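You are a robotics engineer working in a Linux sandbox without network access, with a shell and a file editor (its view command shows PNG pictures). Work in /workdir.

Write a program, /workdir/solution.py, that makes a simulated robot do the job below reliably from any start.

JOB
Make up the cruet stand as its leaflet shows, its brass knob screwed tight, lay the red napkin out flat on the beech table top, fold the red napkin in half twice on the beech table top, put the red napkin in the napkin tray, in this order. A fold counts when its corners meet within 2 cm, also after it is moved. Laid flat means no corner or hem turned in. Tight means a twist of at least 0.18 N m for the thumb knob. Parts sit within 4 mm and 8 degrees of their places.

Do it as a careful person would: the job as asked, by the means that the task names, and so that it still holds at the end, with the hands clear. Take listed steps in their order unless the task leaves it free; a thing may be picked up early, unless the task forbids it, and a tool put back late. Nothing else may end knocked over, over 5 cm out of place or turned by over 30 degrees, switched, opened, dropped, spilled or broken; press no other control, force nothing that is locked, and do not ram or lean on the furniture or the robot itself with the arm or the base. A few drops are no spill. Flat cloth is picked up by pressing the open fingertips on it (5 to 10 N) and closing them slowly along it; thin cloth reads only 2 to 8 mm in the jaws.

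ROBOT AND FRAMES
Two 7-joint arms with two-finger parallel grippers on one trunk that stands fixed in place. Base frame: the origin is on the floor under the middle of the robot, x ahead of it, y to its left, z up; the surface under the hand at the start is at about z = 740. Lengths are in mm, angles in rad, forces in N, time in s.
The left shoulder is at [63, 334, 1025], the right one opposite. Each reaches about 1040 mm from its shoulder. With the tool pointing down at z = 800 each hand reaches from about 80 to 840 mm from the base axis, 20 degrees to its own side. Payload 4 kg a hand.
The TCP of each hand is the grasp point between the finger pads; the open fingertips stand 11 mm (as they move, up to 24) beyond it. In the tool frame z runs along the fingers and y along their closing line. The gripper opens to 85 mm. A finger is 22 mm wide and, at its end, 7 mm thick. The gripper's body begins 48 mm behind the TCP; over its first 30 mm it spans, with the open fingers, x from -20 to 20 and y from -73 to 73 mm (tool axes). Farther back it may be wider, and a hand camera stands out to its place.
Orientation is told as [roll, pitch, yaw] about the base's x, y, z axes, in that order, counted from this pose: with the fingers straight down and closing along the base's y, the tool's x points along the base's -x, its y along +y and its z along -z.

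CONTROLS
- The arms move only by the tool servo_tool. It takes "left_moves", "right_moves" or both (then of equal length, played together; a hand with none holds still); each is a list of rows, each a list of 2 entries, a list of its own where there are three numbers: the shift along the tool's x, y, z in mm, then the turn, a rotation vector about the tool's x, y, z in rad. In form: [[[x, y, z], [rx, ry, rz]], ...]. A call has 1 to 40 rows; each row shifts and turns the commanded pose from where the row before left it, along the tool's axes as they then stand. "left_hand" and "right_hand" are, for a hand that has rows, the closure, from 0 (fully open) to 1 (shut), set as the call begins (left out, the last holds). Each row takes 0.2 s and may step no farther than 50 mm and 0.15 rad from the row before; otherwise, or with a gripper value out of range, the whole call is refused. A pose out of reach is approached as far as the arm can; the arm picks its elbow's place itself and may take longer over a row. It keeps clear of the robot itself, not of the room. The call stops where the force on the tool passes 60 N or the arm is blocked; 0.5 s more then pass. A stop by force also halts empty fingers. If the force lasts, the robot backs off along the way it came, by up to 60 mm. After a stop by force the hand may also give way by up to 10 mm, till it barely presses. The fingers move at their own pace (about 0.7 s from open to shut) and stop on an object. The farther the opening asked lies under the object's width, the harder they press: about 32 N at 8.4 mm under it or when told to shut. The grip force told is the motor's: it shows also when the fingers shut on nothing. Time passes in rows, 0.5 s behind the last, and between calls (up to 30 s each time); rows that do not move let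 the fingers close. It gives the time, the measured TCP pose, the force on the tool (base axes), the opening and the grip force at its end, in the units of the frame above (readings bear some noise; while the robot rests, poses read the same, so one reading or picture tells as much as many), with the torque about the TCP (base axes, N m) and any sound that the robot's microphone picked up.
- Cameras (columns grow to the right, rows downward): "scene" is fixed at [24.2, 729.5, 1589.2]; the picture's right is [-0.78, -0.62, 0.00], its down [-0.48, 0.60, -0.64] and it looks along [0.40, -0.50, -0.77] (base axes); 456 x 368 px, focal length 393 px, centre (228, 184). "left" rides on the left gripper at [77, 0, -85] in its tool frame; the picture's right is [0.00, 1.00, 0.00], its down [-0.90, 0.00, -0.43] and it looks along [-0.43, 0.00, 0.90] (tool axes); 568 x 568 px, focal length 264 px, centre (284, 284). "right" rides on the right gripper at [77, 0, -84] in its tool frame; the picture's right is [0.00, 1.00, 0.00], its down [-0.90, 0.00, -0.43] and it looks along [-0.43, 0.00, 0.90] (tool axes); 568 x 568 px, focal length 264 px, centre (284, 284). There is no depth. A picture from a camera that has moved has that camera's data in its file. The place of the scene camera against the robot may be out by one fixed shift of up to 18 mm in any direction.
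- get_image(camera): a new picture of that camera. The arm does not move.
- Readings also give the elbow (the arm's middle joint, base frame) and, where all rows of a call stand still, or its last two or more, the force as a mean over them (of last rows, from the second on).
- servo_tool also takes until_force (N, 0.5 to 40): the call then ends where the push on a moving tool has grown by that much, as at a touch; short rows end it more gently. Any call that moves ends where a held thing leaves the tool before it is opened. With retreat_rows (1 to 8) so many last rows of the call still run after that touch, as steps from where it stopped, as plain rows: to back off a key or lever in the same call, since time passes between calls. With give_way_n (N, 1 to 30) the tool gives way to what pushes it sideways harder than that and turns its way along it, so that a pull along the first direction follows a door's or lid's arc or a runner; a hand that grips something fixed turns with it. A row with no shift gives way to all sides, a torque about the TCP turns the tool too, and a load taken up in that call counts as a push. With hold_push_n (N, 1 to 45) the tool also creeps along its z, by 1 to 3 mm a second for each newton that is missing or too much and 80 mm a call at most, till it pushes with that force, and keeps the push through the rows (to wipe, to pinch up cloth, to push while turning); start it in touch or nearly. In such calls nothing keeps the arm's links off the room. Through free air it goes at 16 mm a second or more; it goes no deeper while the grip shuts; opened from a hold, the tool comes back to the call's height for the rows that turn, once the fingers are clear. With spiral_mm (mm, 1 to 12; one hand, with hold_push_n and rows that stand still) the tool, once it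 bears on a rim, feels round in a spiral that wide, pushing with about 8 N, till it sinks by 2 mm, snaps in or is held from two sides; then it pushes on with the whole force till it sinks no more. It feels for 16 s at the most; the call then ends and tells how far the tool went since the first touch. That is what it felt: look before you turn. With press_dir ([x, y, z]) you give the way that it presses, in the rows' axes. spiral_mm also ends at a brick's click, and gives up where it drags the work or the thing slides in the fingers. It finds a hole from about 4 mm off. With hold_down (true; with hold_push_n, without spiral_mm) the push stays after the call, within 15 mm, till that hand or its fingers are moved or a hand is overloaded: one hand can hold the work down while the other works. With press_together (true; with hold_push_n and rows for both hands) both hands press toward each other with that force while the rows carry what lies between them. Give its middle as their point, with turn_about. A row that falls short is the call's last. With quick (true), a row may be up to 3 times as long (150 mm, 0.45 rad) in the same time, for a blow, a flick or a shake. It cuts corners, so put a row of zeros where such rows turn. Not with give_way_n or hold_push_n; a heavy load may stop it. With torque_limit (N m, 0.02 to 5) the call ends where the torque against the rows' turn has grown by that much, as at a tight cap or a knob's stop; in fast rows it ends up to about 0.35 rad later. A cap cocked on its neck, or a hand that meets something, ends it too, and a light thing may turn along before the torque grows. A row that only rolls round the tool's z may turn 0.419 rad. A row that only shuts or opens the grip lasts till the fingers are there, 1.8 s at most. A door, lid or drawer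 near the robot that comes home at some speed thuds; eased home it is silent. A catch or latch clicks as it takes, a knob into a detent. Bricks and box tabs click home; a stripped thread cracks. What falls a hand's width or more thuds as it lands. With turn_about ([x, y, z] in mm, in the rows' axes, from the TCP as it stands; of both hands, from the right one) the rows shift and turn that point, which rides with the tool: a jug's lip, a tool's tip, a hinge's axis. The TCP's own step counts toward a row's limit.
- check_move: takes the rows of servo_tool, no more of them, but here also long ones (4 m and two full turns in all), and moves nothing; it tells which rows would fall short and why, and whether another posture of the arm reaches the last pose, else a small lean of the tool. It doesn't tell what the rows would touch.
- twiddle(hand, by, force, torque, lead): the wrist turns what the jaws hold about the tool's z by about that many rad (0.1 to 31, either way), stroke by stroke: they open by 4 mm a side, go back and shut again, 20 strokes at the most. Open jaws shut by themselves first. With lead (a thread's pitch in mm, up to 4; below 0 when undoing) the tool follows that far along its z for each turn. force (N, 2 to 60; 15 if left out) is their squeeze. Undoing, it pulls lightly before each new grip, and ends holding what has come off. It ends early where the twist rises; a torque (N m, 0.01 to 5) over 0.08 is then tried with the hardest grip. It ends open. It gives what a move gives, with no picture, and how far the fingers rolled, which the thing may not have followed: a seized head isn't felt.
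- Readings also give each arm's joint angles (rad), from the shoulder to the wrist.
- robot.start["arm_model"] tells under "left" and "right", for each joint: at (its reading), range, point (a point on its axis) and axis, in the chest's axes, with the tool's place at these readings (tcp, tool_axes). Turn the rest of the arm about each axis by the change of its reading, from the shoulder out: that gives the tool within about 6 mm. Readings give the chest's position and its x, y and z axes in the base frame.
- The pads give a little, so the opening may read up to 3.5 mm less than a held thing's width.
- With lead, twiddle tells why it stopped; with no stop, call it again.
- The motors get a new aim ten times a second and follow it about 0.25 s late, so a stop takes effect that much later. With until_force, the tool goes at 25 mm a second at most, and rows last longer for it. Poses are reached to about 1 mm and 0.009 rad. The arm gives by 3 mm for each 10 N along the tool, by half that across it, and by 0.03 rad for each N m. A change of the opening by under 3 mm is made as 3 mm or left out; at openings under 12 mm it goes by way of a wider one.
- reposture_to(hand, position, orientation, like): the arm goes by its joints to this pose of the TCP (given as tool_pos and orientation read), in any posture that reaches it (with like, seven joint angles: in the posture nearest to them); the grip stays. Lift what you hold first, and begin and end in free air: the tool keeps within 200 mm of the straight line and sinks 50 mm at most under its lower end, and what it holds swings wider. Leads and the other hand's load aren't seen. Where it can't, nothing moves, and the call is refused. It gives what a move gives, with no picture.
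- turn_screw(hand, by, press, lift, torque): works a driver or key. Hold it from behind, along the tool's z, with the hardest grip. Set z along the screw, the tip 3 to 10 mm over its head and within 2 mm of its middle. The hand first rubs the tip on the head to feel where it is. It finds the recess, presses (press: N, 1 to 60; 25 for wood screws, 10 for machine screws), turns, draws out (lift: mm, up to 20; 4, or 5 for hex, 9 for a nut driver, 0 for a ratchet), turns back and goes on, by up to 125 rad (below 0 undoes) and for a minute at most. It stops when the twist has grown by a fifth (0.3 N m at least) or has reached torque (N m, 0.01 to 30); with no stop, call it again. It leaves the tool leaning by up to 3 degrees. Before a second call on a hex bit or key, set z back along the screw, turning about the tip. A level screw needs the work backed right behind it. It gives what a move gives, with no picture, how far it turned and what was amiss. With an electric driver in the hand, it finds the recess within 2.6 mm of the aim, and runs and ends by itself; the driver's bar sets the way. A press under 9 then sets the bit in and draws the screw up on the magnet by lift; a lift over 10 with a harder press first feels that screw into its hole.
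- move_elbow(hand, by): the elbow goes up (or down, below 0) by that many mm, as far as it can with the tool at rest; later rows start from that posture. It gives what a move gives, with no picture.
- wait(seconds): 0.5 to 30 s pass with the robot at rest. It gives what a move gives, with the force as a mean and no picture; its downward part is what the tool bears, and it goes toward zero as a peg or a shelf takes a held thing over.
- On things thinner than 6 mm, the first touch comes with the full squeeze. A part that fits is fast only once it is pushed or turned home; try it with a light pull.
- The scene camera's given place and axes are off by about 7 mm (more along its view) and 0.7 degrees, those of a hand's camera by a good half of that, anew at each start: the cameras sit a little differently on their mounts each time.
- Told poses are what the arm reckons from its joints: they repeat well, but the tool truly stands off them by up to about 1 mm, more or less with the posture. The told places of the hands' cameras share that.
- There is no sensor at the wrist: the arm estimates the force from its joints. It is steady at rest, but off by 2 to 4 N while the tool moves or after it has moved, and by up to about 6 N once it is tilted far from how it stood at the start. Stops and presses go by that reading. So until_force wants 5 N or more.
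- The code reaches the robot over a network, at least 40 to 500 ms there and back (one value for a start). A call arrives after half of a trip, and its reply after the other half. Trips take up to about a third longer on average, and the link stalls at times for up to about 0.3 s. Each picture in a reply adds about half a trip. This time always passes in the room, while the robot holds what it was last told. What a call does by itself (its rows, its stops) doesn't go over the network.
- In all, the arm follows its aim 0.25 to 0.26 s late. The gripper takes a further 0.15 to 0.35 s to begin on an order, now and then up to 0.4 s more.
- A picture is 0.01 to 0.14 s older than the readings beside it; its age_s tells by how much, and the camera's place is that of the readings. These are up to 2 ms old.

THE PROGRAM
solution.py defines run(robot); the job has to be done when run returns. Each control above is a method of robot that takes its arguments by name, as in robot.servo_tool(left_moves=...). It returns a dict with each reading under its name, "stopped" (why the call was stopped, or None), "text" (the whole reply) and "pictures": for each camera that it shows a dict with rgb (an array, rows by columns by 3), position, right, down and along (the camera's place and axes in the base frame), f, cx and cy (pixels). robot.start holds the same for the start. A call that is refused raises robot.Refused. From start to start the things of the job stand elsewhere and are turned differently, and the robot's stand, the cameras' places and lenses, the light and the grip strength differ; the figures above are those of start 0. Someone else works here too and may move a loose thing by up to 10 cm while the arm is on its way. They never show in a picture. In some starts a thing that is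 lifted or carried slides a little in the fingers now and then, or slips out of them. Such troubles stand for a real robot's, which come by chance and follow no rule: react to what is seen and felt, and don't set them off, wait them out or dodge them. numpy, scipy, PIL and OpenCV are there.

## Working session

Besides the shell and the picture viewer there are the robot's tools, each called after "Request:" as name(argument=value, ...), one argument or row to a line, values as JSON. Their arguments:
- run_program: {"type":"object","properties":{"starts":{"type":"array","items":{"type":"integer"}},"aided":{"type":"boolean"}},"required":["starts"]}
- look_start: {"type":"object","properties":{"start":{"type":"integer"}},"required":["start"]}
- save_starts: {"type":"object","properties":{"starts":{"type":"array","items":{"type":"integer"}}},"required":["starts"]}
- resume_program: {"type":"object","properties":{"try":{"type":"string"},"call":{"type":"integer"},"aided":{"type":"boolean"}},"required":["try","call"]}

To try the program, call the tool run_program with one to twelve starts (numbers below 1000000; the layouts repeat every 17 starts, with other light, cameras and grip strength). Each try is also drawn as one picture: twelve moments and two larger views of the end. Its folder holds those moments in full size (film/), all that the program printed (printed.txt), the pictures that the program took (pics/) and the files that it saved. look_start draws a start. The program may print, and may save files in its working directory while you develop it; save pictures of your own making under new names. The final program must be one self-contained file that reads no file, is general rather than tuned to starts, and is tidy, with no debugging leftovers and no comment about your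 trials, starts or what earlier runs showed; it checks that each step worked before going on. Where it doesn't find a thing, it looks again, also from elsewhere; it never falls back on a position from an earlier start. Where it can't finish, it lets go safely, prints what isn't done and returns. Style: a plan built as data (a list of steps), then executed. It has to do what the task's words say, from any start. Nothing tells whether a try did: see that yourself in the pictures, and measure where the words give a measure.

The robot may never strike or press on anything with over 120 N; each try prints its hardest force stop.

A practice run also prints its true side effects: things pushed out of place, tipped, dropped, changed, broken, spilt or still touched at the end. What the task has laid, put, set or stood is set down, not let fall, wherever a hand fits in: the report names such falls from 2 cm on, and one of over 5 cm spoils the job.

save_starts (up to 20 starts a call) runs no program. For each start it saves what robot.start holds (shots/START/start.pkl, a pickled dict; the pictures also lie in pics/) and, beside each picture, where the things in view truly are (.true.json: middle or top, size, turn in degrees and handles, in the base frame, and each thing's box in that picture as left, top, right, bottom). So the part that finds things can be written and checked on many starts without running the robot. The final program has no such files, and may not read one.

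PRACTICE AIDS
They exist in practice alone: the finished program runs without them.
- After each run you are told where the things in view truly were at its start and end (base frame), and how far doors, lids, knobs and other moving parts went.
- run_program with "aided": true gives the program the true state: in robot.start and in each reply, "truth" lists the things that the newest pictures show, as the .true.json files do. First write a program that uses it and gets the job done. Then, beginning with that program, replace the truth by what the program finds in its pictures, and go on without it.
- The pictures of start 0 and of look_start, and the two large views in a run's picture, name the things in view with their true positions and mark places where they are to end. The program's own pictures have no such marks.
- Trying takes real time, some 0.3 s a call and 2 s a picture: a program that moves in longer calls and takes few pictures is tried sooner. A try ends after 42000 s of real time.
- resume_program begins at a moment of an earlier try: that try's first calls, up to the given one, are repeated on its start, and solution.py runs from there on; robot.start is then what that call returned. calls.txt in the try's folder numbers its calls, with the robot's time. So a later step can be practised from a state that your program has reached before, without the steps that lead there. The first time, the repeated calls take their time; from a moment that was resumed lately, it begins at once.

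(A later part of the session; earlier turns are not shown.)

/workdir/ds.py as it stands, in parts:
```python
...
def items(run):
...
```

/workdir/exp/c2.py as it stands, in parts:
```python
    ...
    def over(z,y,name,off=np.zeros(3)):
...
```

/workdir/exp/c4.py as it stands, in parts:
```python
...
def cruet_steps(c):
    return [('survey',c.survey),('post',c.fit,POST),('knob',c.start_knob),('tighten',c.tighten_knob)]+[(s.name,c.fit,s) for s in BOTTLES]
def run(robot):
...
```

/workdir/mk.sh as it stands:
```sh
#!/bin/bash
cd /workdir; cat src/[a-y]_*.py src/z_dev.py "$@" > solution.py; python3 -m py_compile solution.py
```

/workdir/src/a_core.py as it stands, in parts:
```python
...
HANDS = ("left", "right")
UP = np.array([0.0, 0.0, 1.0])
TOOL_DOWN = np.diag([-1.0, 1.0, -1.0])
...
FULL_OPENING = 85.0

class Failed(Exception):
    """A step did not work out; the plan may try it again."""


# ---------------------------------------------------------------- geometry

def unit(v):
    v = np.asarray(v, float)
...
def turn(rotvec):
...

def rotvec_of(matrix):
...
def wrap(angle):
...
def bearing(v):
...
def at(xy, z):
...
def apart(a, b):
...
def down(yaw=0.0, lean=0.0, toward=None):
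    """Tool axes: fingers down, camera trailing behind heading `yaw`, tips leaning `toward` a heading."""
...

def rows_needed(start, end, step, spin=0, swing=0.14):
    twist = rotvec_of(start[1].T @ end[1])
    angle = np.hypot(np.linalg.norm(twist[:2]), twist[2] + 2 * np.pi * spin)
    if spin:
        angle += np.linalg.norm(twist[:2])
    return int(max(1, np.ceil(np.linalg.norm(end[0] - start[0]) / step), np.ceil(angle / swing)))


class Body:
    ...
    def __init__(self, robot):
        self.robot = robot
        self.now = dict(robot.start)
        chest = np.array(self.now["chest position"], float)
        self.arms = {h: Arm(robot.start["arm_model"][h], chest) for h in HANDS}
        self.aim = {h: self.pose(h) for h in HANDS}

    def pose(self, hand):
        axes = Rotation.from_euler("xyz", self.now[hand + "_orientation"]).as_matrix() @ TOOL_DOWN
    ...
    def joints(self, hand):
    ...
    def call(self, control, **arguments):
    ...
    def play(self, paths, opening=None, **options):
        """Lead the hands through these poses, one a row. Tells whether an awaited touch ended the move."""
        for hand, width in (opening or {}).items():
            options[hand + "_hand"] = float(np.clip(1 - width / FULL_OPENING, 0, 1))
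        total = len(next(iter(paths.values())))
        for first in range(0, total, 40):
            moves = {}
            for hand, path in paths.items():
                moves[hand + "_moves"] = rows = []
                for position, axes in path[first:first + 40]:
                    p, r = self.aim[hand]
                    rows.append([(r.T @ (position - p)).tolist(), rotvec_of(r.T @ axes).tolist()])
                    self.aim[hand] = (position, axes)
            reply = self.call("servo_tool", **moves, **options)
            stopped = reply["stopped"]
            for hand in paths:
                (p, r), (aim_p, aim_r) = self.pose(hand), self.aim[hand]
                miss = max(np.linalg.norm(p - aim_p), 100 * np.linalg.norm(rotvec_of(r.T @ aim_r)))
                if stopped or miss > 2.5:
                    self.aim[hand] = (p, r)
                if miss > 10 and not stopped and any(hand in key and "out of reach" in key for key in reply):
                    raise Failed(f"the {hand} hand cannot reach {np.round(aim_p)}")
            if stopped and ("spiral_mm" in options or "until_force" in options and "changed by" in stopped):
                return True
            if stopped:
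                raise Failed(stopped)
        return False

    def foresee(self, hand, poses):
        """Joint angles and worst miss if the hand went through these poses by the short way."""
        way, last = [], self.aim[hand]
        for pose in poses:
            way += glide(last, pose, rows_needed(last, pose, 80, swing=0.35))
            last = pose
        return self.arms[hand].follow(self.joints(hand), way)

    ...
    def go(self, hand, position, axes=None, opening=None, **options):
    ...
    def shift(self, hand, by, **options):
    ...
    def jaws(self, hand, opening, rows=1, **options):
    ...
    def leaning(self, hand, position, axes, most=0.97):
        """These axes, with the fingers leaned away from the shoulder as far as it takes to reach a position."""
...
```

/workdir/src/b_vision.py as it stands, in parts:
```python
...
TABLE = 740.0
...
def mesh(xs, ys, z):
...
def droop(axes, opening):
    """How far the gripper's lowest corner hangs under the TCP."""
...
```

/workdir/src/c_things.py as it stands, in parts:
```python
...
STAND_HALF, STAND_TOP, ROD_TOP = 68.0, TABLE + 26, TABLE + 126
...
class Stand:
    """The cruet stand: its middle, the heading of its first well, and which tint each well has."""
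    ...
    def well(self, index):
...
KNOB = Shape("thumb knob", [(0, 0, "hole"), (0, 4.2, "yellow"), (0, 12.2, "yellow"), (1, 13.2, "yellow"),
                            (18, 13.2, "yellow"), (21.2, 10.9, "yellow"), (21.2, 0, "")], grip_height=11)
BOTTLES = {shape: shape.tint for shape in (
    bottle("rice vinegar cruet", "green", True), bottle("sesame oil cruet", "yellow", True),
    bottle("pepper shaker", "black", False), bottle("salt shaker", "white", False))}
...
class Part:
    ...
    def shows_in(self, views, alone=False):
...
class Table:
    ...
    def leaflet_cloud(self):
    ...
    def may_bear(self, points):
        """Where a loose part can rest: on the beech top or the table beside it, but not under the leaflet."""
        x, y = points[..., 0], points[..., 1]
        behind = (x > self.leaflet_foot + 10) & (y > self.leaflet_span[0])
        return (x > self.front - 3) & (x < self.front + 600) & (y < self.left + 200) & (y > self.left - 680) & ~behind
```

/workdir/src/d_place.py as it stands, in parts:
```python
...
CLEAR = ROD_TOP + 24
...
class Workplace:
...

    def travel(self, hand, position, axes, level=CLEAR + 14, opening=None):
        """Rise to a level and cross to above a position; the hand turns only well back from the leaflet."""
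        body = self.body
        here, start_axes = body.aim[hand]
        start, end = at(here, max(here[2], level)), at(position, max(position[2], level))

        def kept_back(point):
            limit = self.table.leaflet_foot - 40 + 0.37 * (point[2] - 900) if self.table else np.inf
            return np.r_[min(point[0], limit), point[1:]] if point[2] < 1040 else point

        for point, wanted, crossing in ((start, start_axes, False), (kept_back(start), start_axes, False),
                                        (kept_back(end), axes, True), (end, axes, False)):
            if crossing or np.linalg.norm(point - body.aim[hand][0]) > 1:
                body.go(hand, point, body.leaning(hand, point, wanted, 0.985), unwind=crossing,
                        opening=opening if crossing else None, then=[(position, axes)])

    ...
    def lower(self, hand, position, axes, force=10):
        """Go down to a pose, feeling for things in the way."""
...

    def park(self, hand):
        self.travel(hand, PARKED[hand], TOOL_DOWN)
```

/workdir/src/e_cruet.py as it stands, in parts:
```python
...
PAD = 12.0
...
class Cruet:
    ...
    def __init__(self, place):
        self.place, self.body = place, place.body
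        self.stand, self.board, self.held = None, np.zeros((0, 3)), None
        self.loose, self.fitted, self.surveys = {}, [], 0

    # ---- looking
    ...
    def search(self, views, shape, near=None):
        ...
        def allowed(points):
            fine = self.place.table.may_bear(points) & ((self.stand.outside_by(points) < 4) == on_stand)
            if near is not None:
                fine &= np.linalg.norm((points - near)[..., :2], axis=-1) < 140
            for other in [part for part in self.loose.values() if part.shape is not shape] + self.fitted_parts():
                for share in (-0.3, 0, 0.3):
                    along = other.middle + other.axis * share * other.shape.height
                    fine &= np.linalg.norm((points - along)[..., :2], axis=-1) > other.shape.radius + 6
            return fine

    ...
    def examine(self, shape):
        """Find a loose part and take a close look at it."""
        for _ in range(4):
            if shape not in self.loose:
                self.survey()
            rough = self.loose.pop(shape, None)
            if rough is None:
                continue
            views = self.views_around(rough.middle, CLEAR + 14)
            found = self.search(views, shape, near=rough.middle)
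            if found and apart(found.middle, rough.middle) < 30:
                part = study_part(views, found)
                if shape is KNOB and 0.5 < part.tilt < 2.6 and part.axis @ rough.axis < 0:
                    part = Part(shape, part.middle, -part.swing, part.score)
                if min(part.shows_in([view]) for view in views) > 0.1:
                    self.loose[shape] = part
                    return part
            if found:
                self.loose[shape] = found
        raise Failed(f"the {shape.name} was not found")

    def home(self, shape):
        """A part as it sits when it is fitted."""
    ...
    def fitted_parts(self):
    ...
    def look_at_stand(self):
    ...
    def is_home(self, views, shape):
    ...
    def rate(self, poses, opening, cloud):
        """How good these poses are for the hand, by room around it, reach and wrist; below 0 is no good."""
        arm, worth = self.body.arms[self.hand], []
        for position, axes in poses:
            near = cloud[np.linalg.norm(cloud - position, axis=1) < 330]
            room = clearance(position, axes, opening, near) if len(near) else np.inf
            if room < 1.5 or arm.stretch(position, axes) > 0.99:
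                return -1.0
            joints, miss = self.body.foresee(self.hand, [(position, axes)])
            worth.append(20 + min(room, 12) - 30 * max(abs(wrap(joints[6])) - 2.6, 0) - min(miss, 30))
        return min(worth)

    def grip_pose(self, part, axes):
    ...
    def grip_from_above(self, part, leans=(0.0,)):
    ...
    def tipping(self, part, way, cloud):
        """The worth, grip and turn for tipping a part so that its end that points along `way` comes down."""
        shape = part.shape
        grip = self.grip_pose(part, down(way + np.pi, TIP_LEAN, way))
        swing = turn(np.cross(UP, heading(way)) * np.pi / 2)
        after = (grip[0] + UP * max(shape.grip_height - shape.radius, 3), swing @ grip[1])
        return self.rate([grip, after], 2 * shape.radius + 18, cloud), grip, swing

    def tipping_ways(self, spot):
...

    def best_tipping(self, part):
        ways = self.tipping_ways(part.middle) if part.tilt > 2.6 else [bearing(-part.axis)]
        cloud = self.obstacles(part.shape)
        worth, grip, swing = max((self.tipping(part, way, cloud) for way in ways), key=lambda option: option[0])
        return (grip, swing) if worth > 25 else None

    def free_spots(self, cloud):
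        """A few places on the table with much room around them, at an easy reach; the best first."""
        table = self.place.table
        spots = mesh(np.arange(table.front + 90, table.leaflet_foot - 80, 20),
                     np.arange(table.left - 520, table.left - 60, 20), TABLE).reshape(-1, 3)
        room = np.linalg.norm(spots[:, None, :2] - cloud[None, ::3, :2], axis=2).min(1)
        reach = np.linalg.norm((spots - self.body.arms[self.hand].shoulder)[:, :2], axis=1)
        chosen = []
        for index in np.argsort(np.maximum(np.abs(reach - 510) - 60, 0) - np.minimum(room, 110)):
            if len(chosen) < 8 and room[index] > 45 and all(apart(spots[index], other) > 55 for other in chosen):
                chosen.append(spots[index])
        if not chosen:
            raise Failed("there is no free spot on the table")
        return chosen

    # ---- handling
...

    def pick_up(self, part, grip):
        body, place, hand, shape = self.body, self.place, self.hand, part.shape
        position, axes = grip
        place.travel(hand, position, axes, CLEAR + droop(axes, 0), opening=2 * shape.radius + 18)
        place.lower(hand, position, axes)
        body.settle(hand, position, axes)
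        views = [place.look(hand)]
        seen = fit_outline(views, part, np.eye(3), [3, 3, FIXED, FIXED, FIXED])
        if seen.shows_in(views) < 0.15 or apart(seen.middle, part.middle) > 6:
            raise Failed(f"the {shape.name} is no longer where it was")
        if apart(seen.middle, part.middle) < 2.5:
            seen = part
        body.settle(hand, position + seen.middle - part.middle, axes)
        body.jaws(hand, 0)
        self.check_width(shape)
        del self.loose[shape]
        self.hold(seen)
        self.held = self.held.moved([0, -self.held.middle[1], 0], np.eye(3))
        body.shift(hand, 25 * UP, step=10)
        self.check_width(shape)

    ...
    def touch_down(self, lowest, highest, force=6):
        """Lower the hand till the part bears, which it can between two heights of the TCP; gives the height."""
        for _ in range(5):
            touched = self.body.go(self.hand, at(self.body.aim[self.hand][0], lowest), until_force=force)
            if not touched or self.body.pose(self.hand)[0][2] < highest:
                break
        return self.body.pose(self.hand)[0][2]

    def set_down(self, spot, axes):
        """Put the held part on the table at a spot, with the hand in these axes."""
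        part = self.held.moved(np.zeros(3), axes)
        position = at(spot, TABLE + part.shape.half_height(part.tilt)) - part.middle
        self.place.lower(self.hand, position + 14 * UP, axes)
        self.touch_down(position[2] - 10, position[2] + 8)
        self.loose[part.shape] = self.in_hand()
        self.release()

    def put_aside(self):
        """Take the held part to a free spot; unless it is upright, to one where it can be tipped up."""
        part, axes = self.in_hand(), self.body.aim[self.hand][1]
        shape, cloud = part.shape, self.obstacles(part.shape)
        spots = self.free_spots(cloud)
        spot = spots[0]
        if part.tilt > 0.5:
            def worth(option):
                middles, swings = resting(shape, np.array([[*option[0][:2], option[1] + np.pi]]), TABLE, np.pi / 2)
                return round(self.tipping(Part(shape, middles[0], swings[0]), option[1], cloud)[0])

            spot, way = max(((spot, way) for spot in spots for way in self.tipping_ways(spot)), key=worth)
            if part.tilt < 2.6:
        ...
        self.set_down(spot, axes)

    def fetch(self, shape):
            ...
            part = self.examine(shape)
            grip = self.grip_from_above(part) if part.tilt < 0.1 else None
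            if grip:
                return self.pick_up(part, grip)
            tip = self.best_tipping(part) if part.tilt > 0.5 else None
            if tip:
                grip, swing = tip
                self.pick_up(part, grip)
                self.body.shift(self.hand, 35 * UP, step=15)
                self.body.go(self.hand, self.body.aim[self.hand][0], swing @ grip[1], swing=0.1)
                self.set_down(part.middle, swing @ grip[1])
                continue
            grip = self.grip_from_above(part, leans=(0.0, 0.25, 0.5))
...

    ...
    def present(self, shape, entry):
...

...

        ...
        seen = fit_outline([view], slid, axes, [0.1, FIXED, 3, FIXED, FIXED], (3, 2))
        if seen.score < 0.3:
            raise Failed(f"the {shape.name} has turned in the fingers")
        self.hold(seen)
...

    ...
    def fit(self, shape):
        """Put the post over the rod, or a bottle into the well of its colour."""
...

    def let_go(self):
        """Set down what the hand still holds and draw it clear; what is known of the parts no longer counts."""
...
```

```bash
cd /workdir && grep -h "EXAM" runs/019*/log.txt runs/020*/log.txt | awk '{print $2,$3}' >/dev/null; grep -H "EXAM" runs/019*/log.txt runs/020*/log.txt | sed 's/runs\///; s/\/log.txt:  *EXAM//; s/axis.*score/score/' | cut -c1-130; grep -H "SURV" runs/019*/log.txt runs/020*/log.txt | cut -c1-200; grep -h "AIM" runs/019*/log.txt runs/020*/log.txt | sed 's/miss.*score/score/' | sort | awk '{printf "%s %s; ", $2, $NF}'
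```

```text
019_start10 handle post [463.7 328.9 796. ] tilt 0 score 0.77 err [-0.3 -0.1  0. ] true tilt 0
019_start10 thumb knob [353.  389.8 750.6] tilt 180 score 0.89 err [ 0.  -0.2 -0.4] true tilt 180
019_start10 thumb knob [549.4 -34.6 750.6] tilt 180 score 0.9 err [ 0.4  0.4 -0.4] true tilt 180
019_start10 thumb knob [549.6 -36.2 750.6] tilt 180 score 0.89 err [ 0.6 -0.2 -0.4] true tilt 180
019_start10 thumb knob [548.5 -34.9 750.6] tilt 180 score 0.9 err [ 0.5  0.1 -0.4] true tilt 180
019_start10 thumb knob [550.1 -36.5 750.6] tilt 180 score 0.89 err [ 0.1 -0.5 -0.4] true tilt 180
019_start10 thumb knob [549.2 -35.1 750.6] tilt 180 score 0.89 err [ 0.2 -0.1 -0.4] true tilt 180
019_start10 thumb knob [549.2 -36.1 750.6] tilt 180 score 0.89 err [ 0.2 -0.1 -0.4] true tilt 180
019_start10 thumb knob [548.4 -35.7 750.6] tilt 180 score 0.89 err [ 0.4 -0.7 -0.4] true tilt 180
019_start10 thumb knob [549.4 -35.2 750.6] tilt 180 score 0.89 err [ 0.4 -0.2 -0.4] true tilt 180
019_start10 thumb knob [548.8 -34.9 750.6] tilt 180 score 0.88 err [ 0.8  0.1 -0.4] true tilt 180
019_start10 thumb knob [549.1 -35.4 750.6] tilt 180 score 0.89 err [ 0.1 -0.4 -0.4] true tilt 180
019_start10 thumb knob [548.2 -35.4 750.6] tilt 180 score 0.89 err [ 0.2 -0.4 -0.4] true tilt 180
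019_start10 thumb knob [549.2 -35.2 750.6] tilt 180 score 0.9 err [ 0.2 -0.2 -0.4] true tilt 180
019_start10 thumb knob [548.7 -35.4 750.6] tilt 180 score 0.89 err [ 0.7 -0.4 -0.4] true tilt 180
019_start10 thumb knob [547.6 -35.3 750.6] tilt 180 score 0.89 err [ 0.6 -0.3 -0.4] true tilt 180
019_start10 thumb knob [549.6 -35.2 750.6] tilt 180 score 0.89 err [ 0.6 -0.2 -0.4] true tilt 180
019_start10 thumb knob [548.1 -36.2 750.6] tilt 180 score 0.89 err [ 0.1 -0.2 -0.4] true tilt 180
019_start10 thumb knob [548.5 -34.7 750.6] tilt 180 score 0.88 err [ 0.5  0.3 -0.4] true tilt 180
019_start10 thumb knob [548.7 -35.4 750.6] tilt 180 score 0.89 err [-0.3 -0.4 -0.4] true tilt 180
019_start10 thumb knob [549.3 -35.8 750.6] tilt 180 score 0.89 err [ 0.3  0.2 -0.4] true tilt 180
019_start10 thumb knob [550.4 -35.2 750.6] tilt 180 score 0.88 err [ 0.4 -0.2 -0.4] true tilt 180
019_start10 thumb knob [548.9 -35.4 750.6] tilt 180 score 0.89 err [-0.1 -0.4 -0.4] true tilt 180
019_start10 thumb knob [549.3 -34.8 750.6] tilt 180 score 0.88 err [ 0.3  0.2 -0.4] true tilt 180
019_start10 thumb knob [548.9 -35.5 750.6] tilt 180 score 0.88 err [ 0.9 -0.5 -0.4] true tilt 180
019_start10 thumb knob [549.3 -35.  750.6] tilt 180 score 0.89 err [ 0.3 -0.  -0.4] true tilt 180
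019_start10 thumb knob [548.7 -35.6 750.6] tilt 180 score 0.88 err [ 0.7 -0.6 -0.4] true tilt 180
019_start10 thumb knob [548.4 -35.4 750.6] tilt 180 score 0.88 err [ 0.4 -0.4 -0.4] true tilt 180
019_start10 thumb knob [548.5 -35.8 750.6] tilt 180 score 0.89 err [ 0.5  0.2 -0.4] true tilt 180
019_start10 thumb knob [548.6 -35.9 750.6] tilt 180 score 0.89 err [ 0.6  0.1 -0.4] true tilt 180
019_start10 thumb knob [548.9 -35.8 750.6] tilt 180 score 0.89 err [-0.1 -0.8 -0.4] true tilt 180
019_start10 thumb knob [547.9 -35.1 750.6] tilt 180 score 0.89 err [-0.1 -0.1 -0.4] true tilt 180
019_start10 thumb knob [549.  -34.9 750.6] tilt 180 score 0.88 err [-0.   0.1 -0.4] true tilt 180
019_start10 thumb knob [549.6 -36.1 750.6] tilt 180 score 0.89 err [ 0.6 -0.1 -0.4] true tilt 180
019_start10 thumb knob [548.3 -35.2 750.6] tilt 180 score 0.89 err [ 0.3 -0.2 -0.4] true tilt 180
019_start10 thumb knob [550.1 -35.4 750.6] tilt 180 score 0.88 err [ 0.1 -0.4 -0.4] true tilt 180
019_start3 handle post [446.  400.5 796. ] tilt 0 score 0.79 err [-0.  -0.5  0. ] true tilt 0
019_start3 thumb knob [412.8 283.5 750.6] tilt 0 score 0.97 err [-1.2 -0.5 -0.4] true tilt 0
019_start3 rice vinegar cruet [539.8 532.  784. ] tilt 0 score 0.71 err [-0.2 -0.   0. ] true tilt 0
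019_start3 sesame oil cruet [357.  574.6 784. ] tilt 0 score 0.67 err [ 0.  -0.4  0. ] true tilt 0
019_start3 pepper shaker [350.4 204.7 778.2] tilt 0 score 0.73 err [-0.6 -0.3  0.2] true tilt 0
020_start1 handle post [491.9 448.3 796. ] tilt 0 score 0.81 err [-0.1 -0.7  0. ] true tilt 0
020_start1 thumb knob [589.2 455.9 750.6] tilt 0 score 0.92 err [ 0.2 -0.1 -0.4] true tilt 0
020_start1 rice vinegar cruet [408.2 119.6 784. ] tilt 0 score 0.71 err [ 0.2 -0.4  0. ] true tilt 0
020_start1 sesame oil cruet [402.5 363.3 784. ] tilt 0 score 0.7 err [0.5 0.3 0. ] true tilt 0
020_start1 pepper shaker [530.6 344.2 778.2] tilt 0 score 0.72 err [0.6 0.2 0.2] true tilt 0
020_start1 salt shaker [414.3 209.  778.2] tilt 0 score 0.85 err [0.3 0.  0.2] true tilt 0
020_start1 salt shaker [ 788.8 -137.3  757.5] tilt 90 score 0.15 err [ 377.8 -295.3   -0.5] true tilt 90
020_start1 salt shaker [410.2 158.2 759.4] tilt 90 score 0.88 err [-0.8  0.2  1.4] true tilt 90
020_start1 salt shaker [411.6 156.8 778.2] tilt 0 score 0.79 err [ 0.6 -0.2  0.2] true tilt 0
020_start10 handle post [464.1 329.3 796. ] tilt 0 score 0.78 err [0.1 0.3 0. ] true tilt 0
020_start10 thumb knob [354.1 390.  750.6] tilt 180 score 0.88 err [ 1.1 -0.  -0.4] true tilt 180
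020_start4 handle post [418.6 490.4 796. ] tilt 0 score 0.85 err [-0.4 -0.6  0. ] true tilt 0
020_start4 thumb knob [346.9 537.  750.6] tilt 0 score 0.55 err [ 0.9 -0.  -5.4] true tilt 30
020_start4 thumb knob [426.3  38.2 750.6] tilt 0 score 0.91 err [-0.7 -0.8 -0.4] true tilt 0
020_start4 rice vinegar cruet [373.1 305.2 784. ] tilt 0 score 0.66 err [ 0.1 -0.8  0. ] true tilt 0
020_start4 sesame oil cruet [468.4 396.9 784. ] tilt 0 score 0.72 err [ 0.4 -0.1  0. ] true tilt 0
020_start4 pepper shaker [279.5 487.2 778.2] tilt 0 score 0.76 err [ 0.5 -0.8  0.2] true tilt 0
020_start4 salt shaker [399.7 207.1 778.2] tilt 0 score 0.83 err [-0.3  0.1  0.2] true tilt 0
runs/019_start10/log.txt:    SURV rice vinegar cruet [4.468e+02 1.000e-01 7.840e+02] tilt 0 axis [0. 0. 1.] score 0.65 err [-1.2 -0.9  0. ] true tilt 0
runs/019_start10/log.txt:    SURV sesame oil cruet [528.4  68.1 784. ] tilt 0 axis [0. 0. 1.] score 0.61 err [-0.6 -0.9  0. ] true tilt 0
runs/019_start10/log.txt:    SURV pepper shaker [554.9 150.7 778.2] tilt 0 axis [0. 0. 1.] score 0.58 err [-1.1 -0.3  0.2] true tilt 0
runs/019_start10/log.txt:    SURV salt shaker [337.2 190.8 778.2] tilt 0 axis [0. 0. 1.] score 0.85 err [-1.8 -0.2  0.2] true tilt 0
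runs/019_start10/log.txt:    SURV handle post [462.4 329.5 796. ] tilt 0 axis [0. 0. 1.] score 0.73 err [-1.6  0.5  0. ] true tilt 0
runs/019_start10/log.txt:    SURV thumb knob [351.1 390.1 750.6] tilt 0 axis [0. 0. 1.] score 0.77 err [-1.9  0.1 -0.4] true tilt 180
runs/019_start10/log.txt:    SURV rice vinegar cruet [447.3   1.1 784. ] tilt 0 axis [0. 0. 1.] score 0.72 err [-0.7  0.1  0. ] true tilt 0
runs/019_start10/log.txt:    SURV sesame oil cruet [528.4  68.6 784. ] tilt 0 axis [0. 0. 1.] score 0.68 err [-0.6 -0.4  0. ] true tilt 0
runs/019_start10/log.txt:    SURV pepper shaker [554.9 150.7 778.2] tilt 0 axis [0. 0. 1.] score 0.58 err [-1.1 -0.3  0.2] true tilt 0
runs/019_start10/log.txt:    SURV salt shaker [337.2 191.3 778.2] tilt 0 axis [0. 0. 1.] score 0.86 err [-1.8  0.3  0.2] true tilt 0
runs/019_start10/log.txt:    SURV thumb knob [549.3 -37.9 750.6] tilt 0 axis [0. 0. 1.] score 0.8 err [ 1.3 -2.9 -0.4] true tilt 180
runs/019_start10/log.txt:    SURV rice vinegar cruet [4.468e+02 6.000e-01 7.840e+02] tilt 0 axis [0. 0. 1.] score 0.67 err [-1.2 -0.4  0. ] true tilt 0
runs/019_start10/log.txt:    SURV sesame oil cruet [527.4  67.6 784. ] tilt 0 axis [0. 0. 1.] score 0.59 err [-1.6 -1.4  0. ] true tilt 0
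runs/019_start10/log.txt:    SURV pepper shaker [554.4 150.2 778.2] tilt 0 axis [0. 0. 1.] score 0.64 err [-1.6 -0.8  0.2] true tilt 0
runs/019_start10/log.txt:    SURV salt shaker [337.2 190.3 778.2] tilt 0 axis [0. 0. 1.] score 0.83 err [-1.8 -0.7  0.2] true tilt 0
runs/019_start10/log.txt:    SURV thumb knob [549.  -37.5 750.6] tilt 0 axis [0. 0. 1.] score 0.78 err [ 2.  -2.5 -0.4] true tilt 180
runs/019_start10/log.txt:    SURV rice vinegar cruet [4.473e+02 1.000e-01 7.840e+02] tilt 0 axis [0. 0. 1.] score 0.71 err [-0.7 -0.9  0. ] true tilt 0
runs/019_start10/log.txt:    SURV sesame oil cruet [527.9  67.6 784. ] tilt 0 axis [0. 0. 1.] score 0.66 err [-1.1 -1.4  0. ] true tilt 0
runs/019_start10/log.txt:    SURV pepper shaker [554.4 150.2 778.2] tilt 0 axis [0. 0. 1.] score 0.59 err [-1.6 -0.8  0.2] true tilt 0
runs/019_start10/log.txt:    SURV salt shaker [336.7 191.3 778.2] tilt 0 axis [0. 0. 1.] score 0.85 err [-2.3  0.3  0.2] true tilt 0
runs/019_start10/log.txt:    SURV thumb knob [548.2 -37.9 750.6] tilt 0 axis [0. 0. 1.] score 0.79 err [-0.8 -2.9 -0.4] true tilt 180
runs/019_start10/log.txt:    SURV rice vinegar cruet [4.468e+02 1.000e-01 7.840e+02] tilt 0 axis [0. 0. 1.] score 0.7 err [-1.2 -0.9  0. ] true tilt 0
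runs/019_start10/log.txt:    SURV sesame oil cruet [527.9  68.1 784. ] tilt 0 axis [0. 0. 1.] score 0.67 err [-1.1 -0.9  0. ] true tilt 0
runs/019_start10/log.txt:    SURV pepper shaker [554.4 150.2 778.2] tilt 0 axis [0. 0. 1.] score 0.62 err [-1.6 -0.8  0.2] true tilt 0
runs/019_start10/log.txt:    SURV salt shaker [337.2 190.3 778.2] tilt 0 axis [0. 0. 1.] score 0.84 err [-1.8 -0.7  0.2] true tilt 0
runs/019_start10/log.txt:    SURV thumb knob [549.3 -37.9 750.6] tilt 0 axis [0. 0. 1.] score 0.8 err [ 1.3 -1.9 -0.4] true tilt 180
runs/019_start3/log.txt:    SURV rice vinegar cruet [537.4 532.7 784. ] tilt 0 axis [0. 0. 1.] score 0.73 err [-2.6  0.7  0. ] true tilt 0
runs/019_start3/log.txt:    SURV sesame oil cruet [355.2 576.3 784. ] tilt 0 axis [0. 0. 1.] score 0.38 err [-1.8  1.3  0. ] true tilt 0
runs/019_start3/log.txt:    SURV pepper shaker [348.2 204.8 778.2] tilt 0 axis [0. 0. 1.] score 0.61 err [-2.8 -0.2  0.2] true tilt 0
runs/019_start3/log.txt:    SURV salt shaker [615.  411.1 778.2] tilt 0 axis [0. 0. 1.] score 0.85 err [-3.   0.1  0.2] true tilt 0
runs/019_start3/log.txt:    SURV handle post [443.7 400.6 796. ] tilt 0 axis [0. 0. 1.] score 0.7 err [-2.3 -0.4  0. ] true tilt 0
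runs/019_start3/log.txt:    SURV thumb knob [411.6 284.  750.6] tilt 0 axis [0. 0. 1.] score 0.88 err [-2.4 -0.  -0.4] true tilt 0
runs/019_start3/log.txt:    SURV pepper shaker [219.   27.1 778.2] tilt 0 axis [0. 0. 1.] score 0.41 err [-414.  -224.9  -11.8] true tilt 0
runs/019_start3/log.txt:    SURV salt shaker [614.5 411.1 778.2] tilt 0 axis [0. 0. 1.] score 0.84 err [-3.5  0.1  0.2] true tilt 0
runs/019_start3/log.txt:    SURV pepper shaker [226.5 -26.5 778.2] tilt 0 axis [0. 0. 1.] score 0.39 err [-406.5 -278.5  -11.8] true tilt 0
runs/019_start3/log.txt:    SURV salt shaker [615.  411.1 778.2] tilt 0 axis [0. 0. 1.] score 0.83 err [-3.   0.1  0.2] true tilt 0
runs/019_start3/log.txt:    SURV pepper shaker [228.   87.3 757.8] tilt 90 axis [0.02 1.   0.  ] score 0.47 err [-405.  -164.7  -32.2] true tilt 0
runs/019_start3/log.txt:    SURV salt shaker [615.  410.6 778.2] tilt 0 axis [0. 0. 1.] score 0.83 err [-3.  -0.4  0.2] true tilt 0
runs/019_start3/log.txt:    SURV salt shaker [615.  411.1 778.2] tilt 0 axis [0. 0. 1.] score 0.84 err [-3.   0.1  0.2] true tilt 0
runs/019_start3/log.txt:    SURV pepper shaker [228.8  50.  757.8] tilt 90 axis [0.02 1.   0.  ] score 0.65 err [-404.2 -202.   -32.2] true tilt 0
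runs/019_start3/log.txt:    SURV salt shaker [615.  411.1 778.2] tilt 0 axis [0. 0. 1.] score 0.84 err [-3.   0.1  0.2] true tilt 0
runs/019_start3/log.txt:    SURV pepper shaker [223.   26.1 778.2] tilt 0 axis [0. 0. 1.] score 0.44 err [-410.  -225.9  -11.8] true tilt 0
runs/019_start3/log.txt:    SURV salt shaker [615.  410.6 778.2] tilt 0 axis [0. 0. 1.] score 0.83 err [-3.  -0.4  0.2] true tilt 0
runs/020_start1/log.txt:    SURV rice 0 t0 0.73 sesa 1 t0 0.60 pepp 1 t0 0.64 salt 0 t0 0.83 hand 1 t0 0.58 thum 1 t0 0.92
runs/020_start1/log.txt:    SURV salt 479 t0 0.61
runs/020_start1/log.txt:    SURV salt 24 t0 0.64
runs/020_start10/log.txt:    SURV rice 0 t0 0.68 sesa 1 t0 0.61 pepp 1 t0 0.58 salt 0 t0 0.84 hand 1 t0 0.72 thum 2 t0 0.78
runs/020_start4/log.txt:    SURV rice 1 t0 0.77 sesa 0 t0 0.67 pepp 1 t0 0.66 salt 1 t0 0.81 hand 1 t0 0.63 thum 6 t0 0.79
runs/020_start4/log.txt:    SURV rice 1 t0 0.78 sesa 0 t0 0.67 pepp 1 t0 0.69 salt 2 t0 0.75 thum 2 t0 0.92
handle 0.36; handle 0.56; handle 0.57; handle 0.69; handle 0.88; pepper 0.37; pepper 0.76; pepper 0.87; rice 0.56; rice 0.66; rice 0.68; salt 0.54; salt 0.68; sesame 0.56; sesame 0.74; sesame 0.8; thumb 0.38; thumb 0.78; thumb 0.86; thumb 1.0; 
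```

```bash
cd /workdir && cat > exp/k1.py <<'EOF'
def run(robot):
    for rows in ([[[0,0,100],[0,0,0]]], [[[0,0,100],[0,0,0]],[[0,0,0],[0,0,-2.5]],[[0,0,0],[0,0,5]],[[-900,0,0],[0,0,0]]]):
        r=robot.check_move(left_moves=rows)
        print({k:v for k,v in r.items() if k not in('truth','pictures','text')}); print(r['text'][:900])
EOF
./mk.sh exp/k1.py
```

```text
(no output)
```

Request:
run_program(
  starts=[0],
  aided=true,
)

```text
start 0: the program ran to its end; ended at 1 s after 2 calls; force stops 0; side effects: none; picture: runs/021_start0/film.png
truly, at the start (base frame, mm): cruet stand middle [625.0, 358.0, 803.0], turned -108.0 degrees; handle post middle [487.0, 543.0, 796.0], turned -90.0 degrees; salt shaker middle [344.0, 370.0, 778.0], turned -42.0 degrees; pepper shaker middle [376.0, 288.0, 778.0], turned 62.0 degrees; sesame oil cruet middle [481.0, 378.0, 784.0], turned -110.0 degrees; rice vinegar cruet middle [376.0, 443.0, 784.0], turned -11.0 degrees; thumb knob middle [441.0, 585.0, 751.0], turned -153.0 degrees; red napkin middle [765.0, -213.0, 770.0], its own corners [[749.0, -84.0, 759.0], [663.0, -251.0, 756.0], [801.0, -341.0, 757.0], [862.0, -172.0, 757.0]], 32% lying open; beech table top top [648.0, 100.0, 740.0], turned -90.0 degrees; napkin tray top [458.0, -220.0, 745.0], turned -90.0 degrees; napkin tray middle [458.0, -220.0, 754.0], turned -90.0 degrees; peg board middle [457.0, 543.0, 755.0], turned -90.0 degrees; leaflet middle [848.0, 332.0, 873.0], turned -89.0 degrees
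truly, at the end (base frame, mm): cruet stand middle [625.0, 358.0, 803.0], turned -108.0 degrees; handle post middle [487.0, 543.0, 796.0], turned -90.0 degrees; salt shaker middle [344.0, 370.0, 778.0], turned -42.0 degrees; pepper shaker middle [376.0, 288.0, 778.0], turned 62.0 degrees; sesame oil cruet middle [481.0, 378.0, 784.0], turned -110.0 degrees; rice vinegar cruet middle [376.0, 443.0, 784.0], turned -11.0 degrees; thumb knob middle [441.0, 585.0, 751.0], turned -153.0 degrees; red napkin middle [765.0, -213.0, 770.0], its own corners [[749.0, -84.0, 759.0], [663.0, -251.0, 756.0], [801.0, -341.0, 757.0], [862.0, -172.0, 757.0]], 32% lying open; beech table top top [648.0, 100.0, 740.0], turned -90.0 degrees; napkin tray top [458.0, -220.0, 745.0], turned -90.0 degrees; napkin tray middle [458.0, -220.0, 754.0], turned -90.0 degrees; peg board middle [457.0, 543.0, 755.0], turned -90.0 degrees; leaflet middle [848.0, 332.0, 873.0], turned -89.0 degrees
{'stopped': None, 'every row is in reach': ''}
every row is in reach
{'stopped': None, 'left hand would fall short': 'row 2, 3, 4 (row 2: joint 6, 7 at its end (1 is at the shoulder); short by 2.0 mm and 1.379 rad; another posture of the arm reaches the last pose)'}
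left hand would fall short: row 2, 3, 4 (row 2: joint 6, 7 at its end (1 is at the shoulder); short by 2.0 mm and 1.379 rad; another posture of the arm reaches the last pose)
```

```bash
cd /workdir && python3 - <<'EOF'
import re
def sub(path, old, new, n=1):
    s=open(path).read(); assert s.count(old)>=1,(path,old); open(path,'w').write(s.replace(old,new,n))
A='src/a_core.py'
sub(A,'''class Failed(Exception):
    """A step did not work out; the plan may try it again."""
''','''class Failed(Exception):
    """A step did not work out; the plan may try it again."""


class OutOfReach(Failed):
    """An arm fell short of a pose."""
''')
sub(A,'raise Failed(f"the {hand} hand cannot reach','raise OutOfReach(f"the {hand} hand cannot reach')
sub(A,'''def rows_needed(''','''def rows_along(start, path):
    """The servo rows that lead from a pose through these others."""
    return [[(r.T @ (position - p)).tolist(), rotvec_of(r.T @ axes).tolist()]
            for (p, r), (position, axes) in zip([start, *path], path)]


def rows_needed(''')
sub(A,'''                moves[hand + "_moves"] = rows = []
                for position, axes in path[first:first + 40]:
                    p, r = self.aim[hand]
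                    rows.append([(r.T @ (position - p)).tolist(), rotvec_of(r.T @ axes).tolist()])
                    self.aim[hand] = (position, axes)
''','''                moves[hand + "_moves"] = rows_along(self.aim[hand], path[first:first + 40])
                self.aim[hand] = path[first:first + 40][-1]
''')
sub(A,'''    def foresee(self''','''    def reaches(self, hand, poses):
        """Ask the robot whether the hand gets through these poses from where it is."""
        reply = self.robot.check_move(**{hand + "_moves": rows_along(self.aim[hand], poses)})
        return "fall short" not in reply["text"]

    def untangle(self, hand):
        """Bring an arm whose wrist is at its end back into its first posture, fingers down."""
        position = self.pose(hand)[0]
        try:
            self.call("reposture_to", hand=hand, position=at(position, max(position[2] + 60, 1000)).tolist(),
                      orientation=[0, 0, 0], like=self.first_joints[hand].tolist())
        except self.robot.Refused as refusal:
            raise Failed(f"the {hand} arm is stuck") from refusal
        self.aim[hand] = self.pose(hand)

    def foresee(self''')
sub(A,'''        self.aim = {h: self.pose(h) for h in HANDS}
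''','''        self.aim = {h: self.pose(h) for h in HANDS}
        self.first_joints = {h: self.joints(h) for h in HANDS}
''')
D='src/d_place.py'
sub(D,'def travel(self, hand, position, axes, level=CLEAR + 14, opening=None):','def travel(self, hand, position, axes, level=CLEAR + 14, opening=None, then=()):')
sub(D,'then=[(position, axes)])','then=[(position, axes), *then])')
sub(D,'''    def park(self''','''    def withdraw(self, hand):
        """Raise an empty hand clear of the table, whatever posture it was left in."""
        position = self.body.aim[hand][0]
        try:
            self.travel(hand, position, self.body.aim[hand][1], CLEAR + 60)
            self.travel(hand, position, TOOL_DOWN, CLEAR + 60, opening=FULL_OPENING)
        except OutOfReach:
            self.body.untangle(hand)

    def park(self''')
C='src/c_things.py'
sub(C,'''        """Where a loose part can rest: on the beech top or the table beside it, but not under the leaflet."""''','''        """Where a loose part can rest: on the beech top or the table beside it, off the leaflet and the basket."""''')
sub(C,'''        behind = (x > self.leaflet_foot + 10) & (y > self.leaflet_span[0])
''','''        behind = (x > self.leaflet_foot + 10) & (y > self.leaflet_span[0])
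        behind |= (x > self.front + 240) & (y < self.left - 550)
''')
E='src/e_cruet.py'
sub(E,'''        self.loose, self.fitted, self.surveys = {}, [], 0
''','''        self.loose, self.fitted, self.mirages, self.surveys = {}, [], [], 0
''')
sub(E,'''            for other in [part for part in self.loose.values() if part.shape is not shape] + self.fitted_parts():
''','''            others = [part for part in self.loose.values() if part.shape is not shape] + self.fitted_parts()
            for other in others + [part for part in self.mirages if part.shape is shape]:
''')
sub(E,'''                if min(part.shows_in([view]) for view in views) > 0.1:
                    self.loose[shape] = part
                    return part
            if found:
                self.loose[shape] = found
        raise''','''                if part.score > 0.35 and min(part.shows_in([view]) for view in views) > 0.1:
                    self.loose[shape] = part
                    return part
                self.mirages.append(found)
            elif found:
                self.loose[shape] = found
        self.mirages = []
        raise''')
sub(E,'for _ in range(4):\n            if shape not in self.loose:','for _ in range(5):\n            if shape not in self.loose:')
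sub(E,'''        arm, worth = self.body.arms[self.hand], []
        for position, axes in poses:
''','''        arm, worth, wrist = self.body.arms[self.hand], [], []
        for index, (position, axes) in enumerate(poses):
''')
sub(E,'''            joints, miss = self.body.foresee(self.hand, [(position, axes)])
            worth.append(20 + min(room, 12) - 30 * max(abs(wrap(joints[6])) - 2.6, 0) - min(miss, 30))
        return min(worth)
''','''            joints, miss = self.body.foresee(self.hand, poses[:index + 1])
            worth.append(20 + min(room, 12) - min(miss, 30) - 30 * max(abs(joints[5]) - 1.85, 0))
            wrist.append(joints[6])
        winding = abs(wrap((max(wrist) + min(wrist)) / 2)) + np.ptp(wrist) / 2
        return min(worth) - 30 * max(winding - 2.6, 0)
''')
sub(E,'''        """The worth, grip and turn for tipping a part so that its end that points along `way` comes down."""''','''        """The worth, the grip and the last pose for tipping a part so that its end along `way` comes down."""''')
sub(E,'''cloud), grip, swing
''','''cloud), grip, after
''')
sub(E,'''        worth, grip, swing = max((self.tipping(part, way, cloud) for way in ways), key=lambda option: option[0])
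        return (grip, swing) if worth > 25 else None
''','''        options = sorted((self.tipping(part, way, cloud) for way in ways), key=lambda option: -option[0])
        for worth, grip, after in options[:2]:
            if worth > 25:
                self.hover(part, grip, then=[after])
                if self.body.reaches(self.hand, [grip, (grip[0] + 60 * UP, grip[1]), (grip[0] + 60 * UP, after[1]), after]):
                    return grip, after
        return None
''')
sub(E,'''    def best_tipping(self, part):
''','''    def best_tipping(self, part):
        """Hover over a part ready to tip it where it lies; None if the arm can't do that there."""
''')
sub(E,'''    def pick_up(self, part, grip):
        body, place, hand, shape = self.body, self.place, self.hand, part.shape
        position, axes = grip
        place.travel(hand, position, axes, CLEAR + droop(axes, 0), opening=2 * shape.radius + 18)
''','''    def hover(self, part, grip, then=()):
        self.place.travel(self.hand, *grip, CLEAR + droop(grip[1], 0), opening=2 * part.shape.radius + 18, then=then)

    def pick_up(self, part, grip):
        """Take a part that the hand hovers over."""
        body, place, hand, shape = self.body, self.place, self.hand, part.shape
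        position, axes = grip
''')
sub(E,'''        for _ in range(5):
            touched = self.body.go(self.hand, at(self.body.aim[self.hand][0], lowest), until_force=force)
            if not touched or self.body.pose(self.hand)[0][2] < highest:
                break
        return self.body.pose(self.hand)[0][2]
''','''        height = np.inf
        for _ in range(6):
            touched = self.body.go(self.hand, at(self.body.aim[self.hand][0], lowest), until_force=force)
            before, height = height, self.body.pose(self.hand)[0][2]
            if not touched or height < highest or before - height < 3:
                break
        return height
''')
sub(E,'''        self.place.lower(self.hand, position + 14 * UP, axes)
        self.touch_down(position[2] - 10, position[2] + 8)
''','''        self.place.lower(self.hand, at(position, min(position[2] + 45, self.body.aim[self.hand][0][2])), axes)
        self.touch_down(position[2] - 12, position[2] + 8)
''')
sub(E,'''        spots = self.free_spots(cloud)
''','''        spots = self.free_spots(cloud, part.middle)
''')
sub(E,'''    def free_spots(self, cloud):
        """A few places on the table with much room around them, at an easy reach; the best first."""''','''    def free_spots(self, cloud, here):
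        """A few other places on the table with much room around them, at an easy reach; the best first."""''')
sub(E,'''        chosen = []
        for index in np.argsort(np.maximum(np.abs(reach - 510) - 60, 0) - np.minimum(room, 110)):
            if len(chosen) < 8 and''','''        chosen = [here]
        for index in np.argsort(np.maximum(np.abs(reach - 510) - 60, 0) - np.minimum(room, 110)):
            if len(chosen) < 9 and''')
sub(E,'''        if not chosen:
            raise Failed("there is no free spot on the table")
        return chosen
''','''        if len(chosen) == 1:
            raise Failed("there is no free spot on the table")
        return chosen[1:]
''')
sub(E,'''            grip = self.grip_from_above(part) if part.tilt < 0.1 else None
            if grip:
                return self.pick_up(part, grip)
''','''            upright = part.tilt < 0.1 and part.score > (0.7 if shape is KNOB else 0.45)
            grip = self.grip_from_above(part) if upright else None
            if grip:
                self.hover(part, grip)
                return self.pick_up(part, grip)
''')
sub(E,'''                grip, swing = tip
                self.pick_up(part, grip)
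                self.body.shift(self.hand, 35 * UP, step=15)
                self.body.go(self.hand, self.body.aim[self.hand][0], swing @ grip[1], swing=0.1)
                self.set_down(part.middle, swing @ grip[1])
''','''                grip, (_, tipped) = tip
                self.pick_up(part, grip)
                self.body.shift(self.hand, 35 * UP, step=15)
                try:
                    self.body.go(self.hand, self.body.aim[self.hand][0], tipped, swing=0.1)
                except OutOfReach:
                    tipped = grip[1]
                self.set_down(part.middle, tipped)
''')
sub(E,'''            self.pick_up(part, grip)
            self.put_aside()
''','''            self.hover(part, grip)
            self.pick_up(part, grip)
            self.put_aside()
''')
sub(E,'''        if seen.score < 0.3:
''','''        if seen.score < (0.5 if shape is KNOB else 0.25):
''')
s=open(E).read()
i=s.index('    def let_go(self):')
s=s[:i]+'''    def move_stand(self, spot):
        """Carry the stand by its top to a spot, just off the table."""
        body, place, hand = self.body, self.place, self.hand
        top, width = (self.home(KNOB).middle, 2 * KNOB.radius) if KNOB in self.fitted else (at(self.stand.middle, ROD_TOP - 3), 8)
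        way = at(spot, 0) - at(top, 0)
        yaw = bearing(top + way / 2 - body.arms[hand].shoulder)
        axes = min((body.leaning(hand, end + 50 * UP, down(yaw)) for end in (top, top + way)), key=lambda r: -r[2, 2])
        position = top - PAD * axes[:, 2] + UP * 11 * abs(axes[2, 0])
        place.travel(hand, position, axes, ROD_TOP + 55, opening=44)
        place.lower(hand, position, axes)
        body.jaws(hand, 0)
        if abs(body.width(hand) - width) > 7:
            raise Failed("the cruet stand is not between the fingers")
        body.shift(hand, 11 * UP, step=4)
        body.shift(hand, way, step=10)
        body.go(hand, position + way, step=4)
        body.jaws(hand, 44)
        body.shift(hand, 45 * UP, step=20)
        self.stand = Stand(top + way, self.stand.angle, self.stand.tints)
        self.look_at_stand()

    def stand_spots(self):
        """Places on the beech top to which the stand can be carried straight, past all that lies about."""
        table, here = self.place.table, self.stand.middle
        spots = mesh(np.arange(table.front + 100, table.leaflet_foot - 100, 10),
                     np.arange(table.left - 450, table.left - 95, 10), STAND_TOP).reshape(-1, 3)
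        cloud = np.vstack([self.board, table.leaflet_cloud()[:1]] + [part.cloud() for part in self.loose.values()])
        axes = turn(UP * (self.stand.angle - np.pi / 4))
        local, ways = (cloud[::2] - here) @ axes, (spots - here) @ axes
        least = np.minimum(np.abs(local[:, :2]).max(1) - 0.5, STAND_HALF + 10)
        free = [(np.abs(local - share * ways[:, None])[..., :2].max(2) > least).all(1) for share in np.linspace(0, 1, 16)]
        return spots[np.all(free, 0)]

    def bring_stand_in_reach(self):
        arm = self.body.arms[self.hand]

        def stretch(middle):
            return max(arm.stretch(at(middle + self.stand.well(index) - self.stand.middle, 860), TOOL_DOWN)
                       for index in range(4))

        if stretch(self.stand.middle) > 0.995:
            spots = [spot for spot in self.stand_spots() if stretch(spot) < 0.97]
            if spots:
                self.move_stand(min(spots, key=lambda spot: apart(spot, self.stand.middle)))

    def clear_stand_away(self):
        """Move the finished stand to the left, so that the middle of the table is free."""
        arm = self.body.arms[self.hand]
        spots = [spot for spot in self.stand_spots() if arm.stretch(at(spot, 930), TOOL_DOWN) < 0.97]
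        if spots:
            best = max(spots, key=lambda spot: spot[1] - 0.1 * apart(spot, self.stand.middle))
            if best[1] > self.stand.middle[1] + 25:
                self.move_stand(best)

    def check(self):
        """Make sure that all parts still sit in their places."""
        views = self.look_at_stand()
        for shape in BOTTLES:
            if not self.is_home(views, shape):
                self.fitted = [other for other in self.fitted if other is not shape]
                self.fit(shape)

    def let_go(self):
        """Set down what the hand still holds and draw it clear; what is known of the parts no longer counts."""
        body, hand = self.body, self.hand
        body.play({hand: [body.aim[hand]] * 3})
        if self.held is not None and body.width(hand) > 8:
            try:
                self.put_aside()
            except Failed:
                self.touch_down(TABLE + 20, TABLE + 30)
        self.held, self.loose = None, {}
        body.jaws(hand, max(body.width(hand) + 14, 44))
        self.place.withdraw(hand)
'''
open(E,'w').write(s)
sub('exp/c4.py',"+[(s.name,c.fit,s) for s in BOTTLES]","+[('reach',c.bring_stand_in_reach)]+[(s.name,c.fit,s) for s in BOTTLES]+[('away',c.clear_stand_away),('tighten',c.tighten_knob),('check',c.check)]")
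EOF
./mk.sh exp/c4.py
```

```text
(no output)
```

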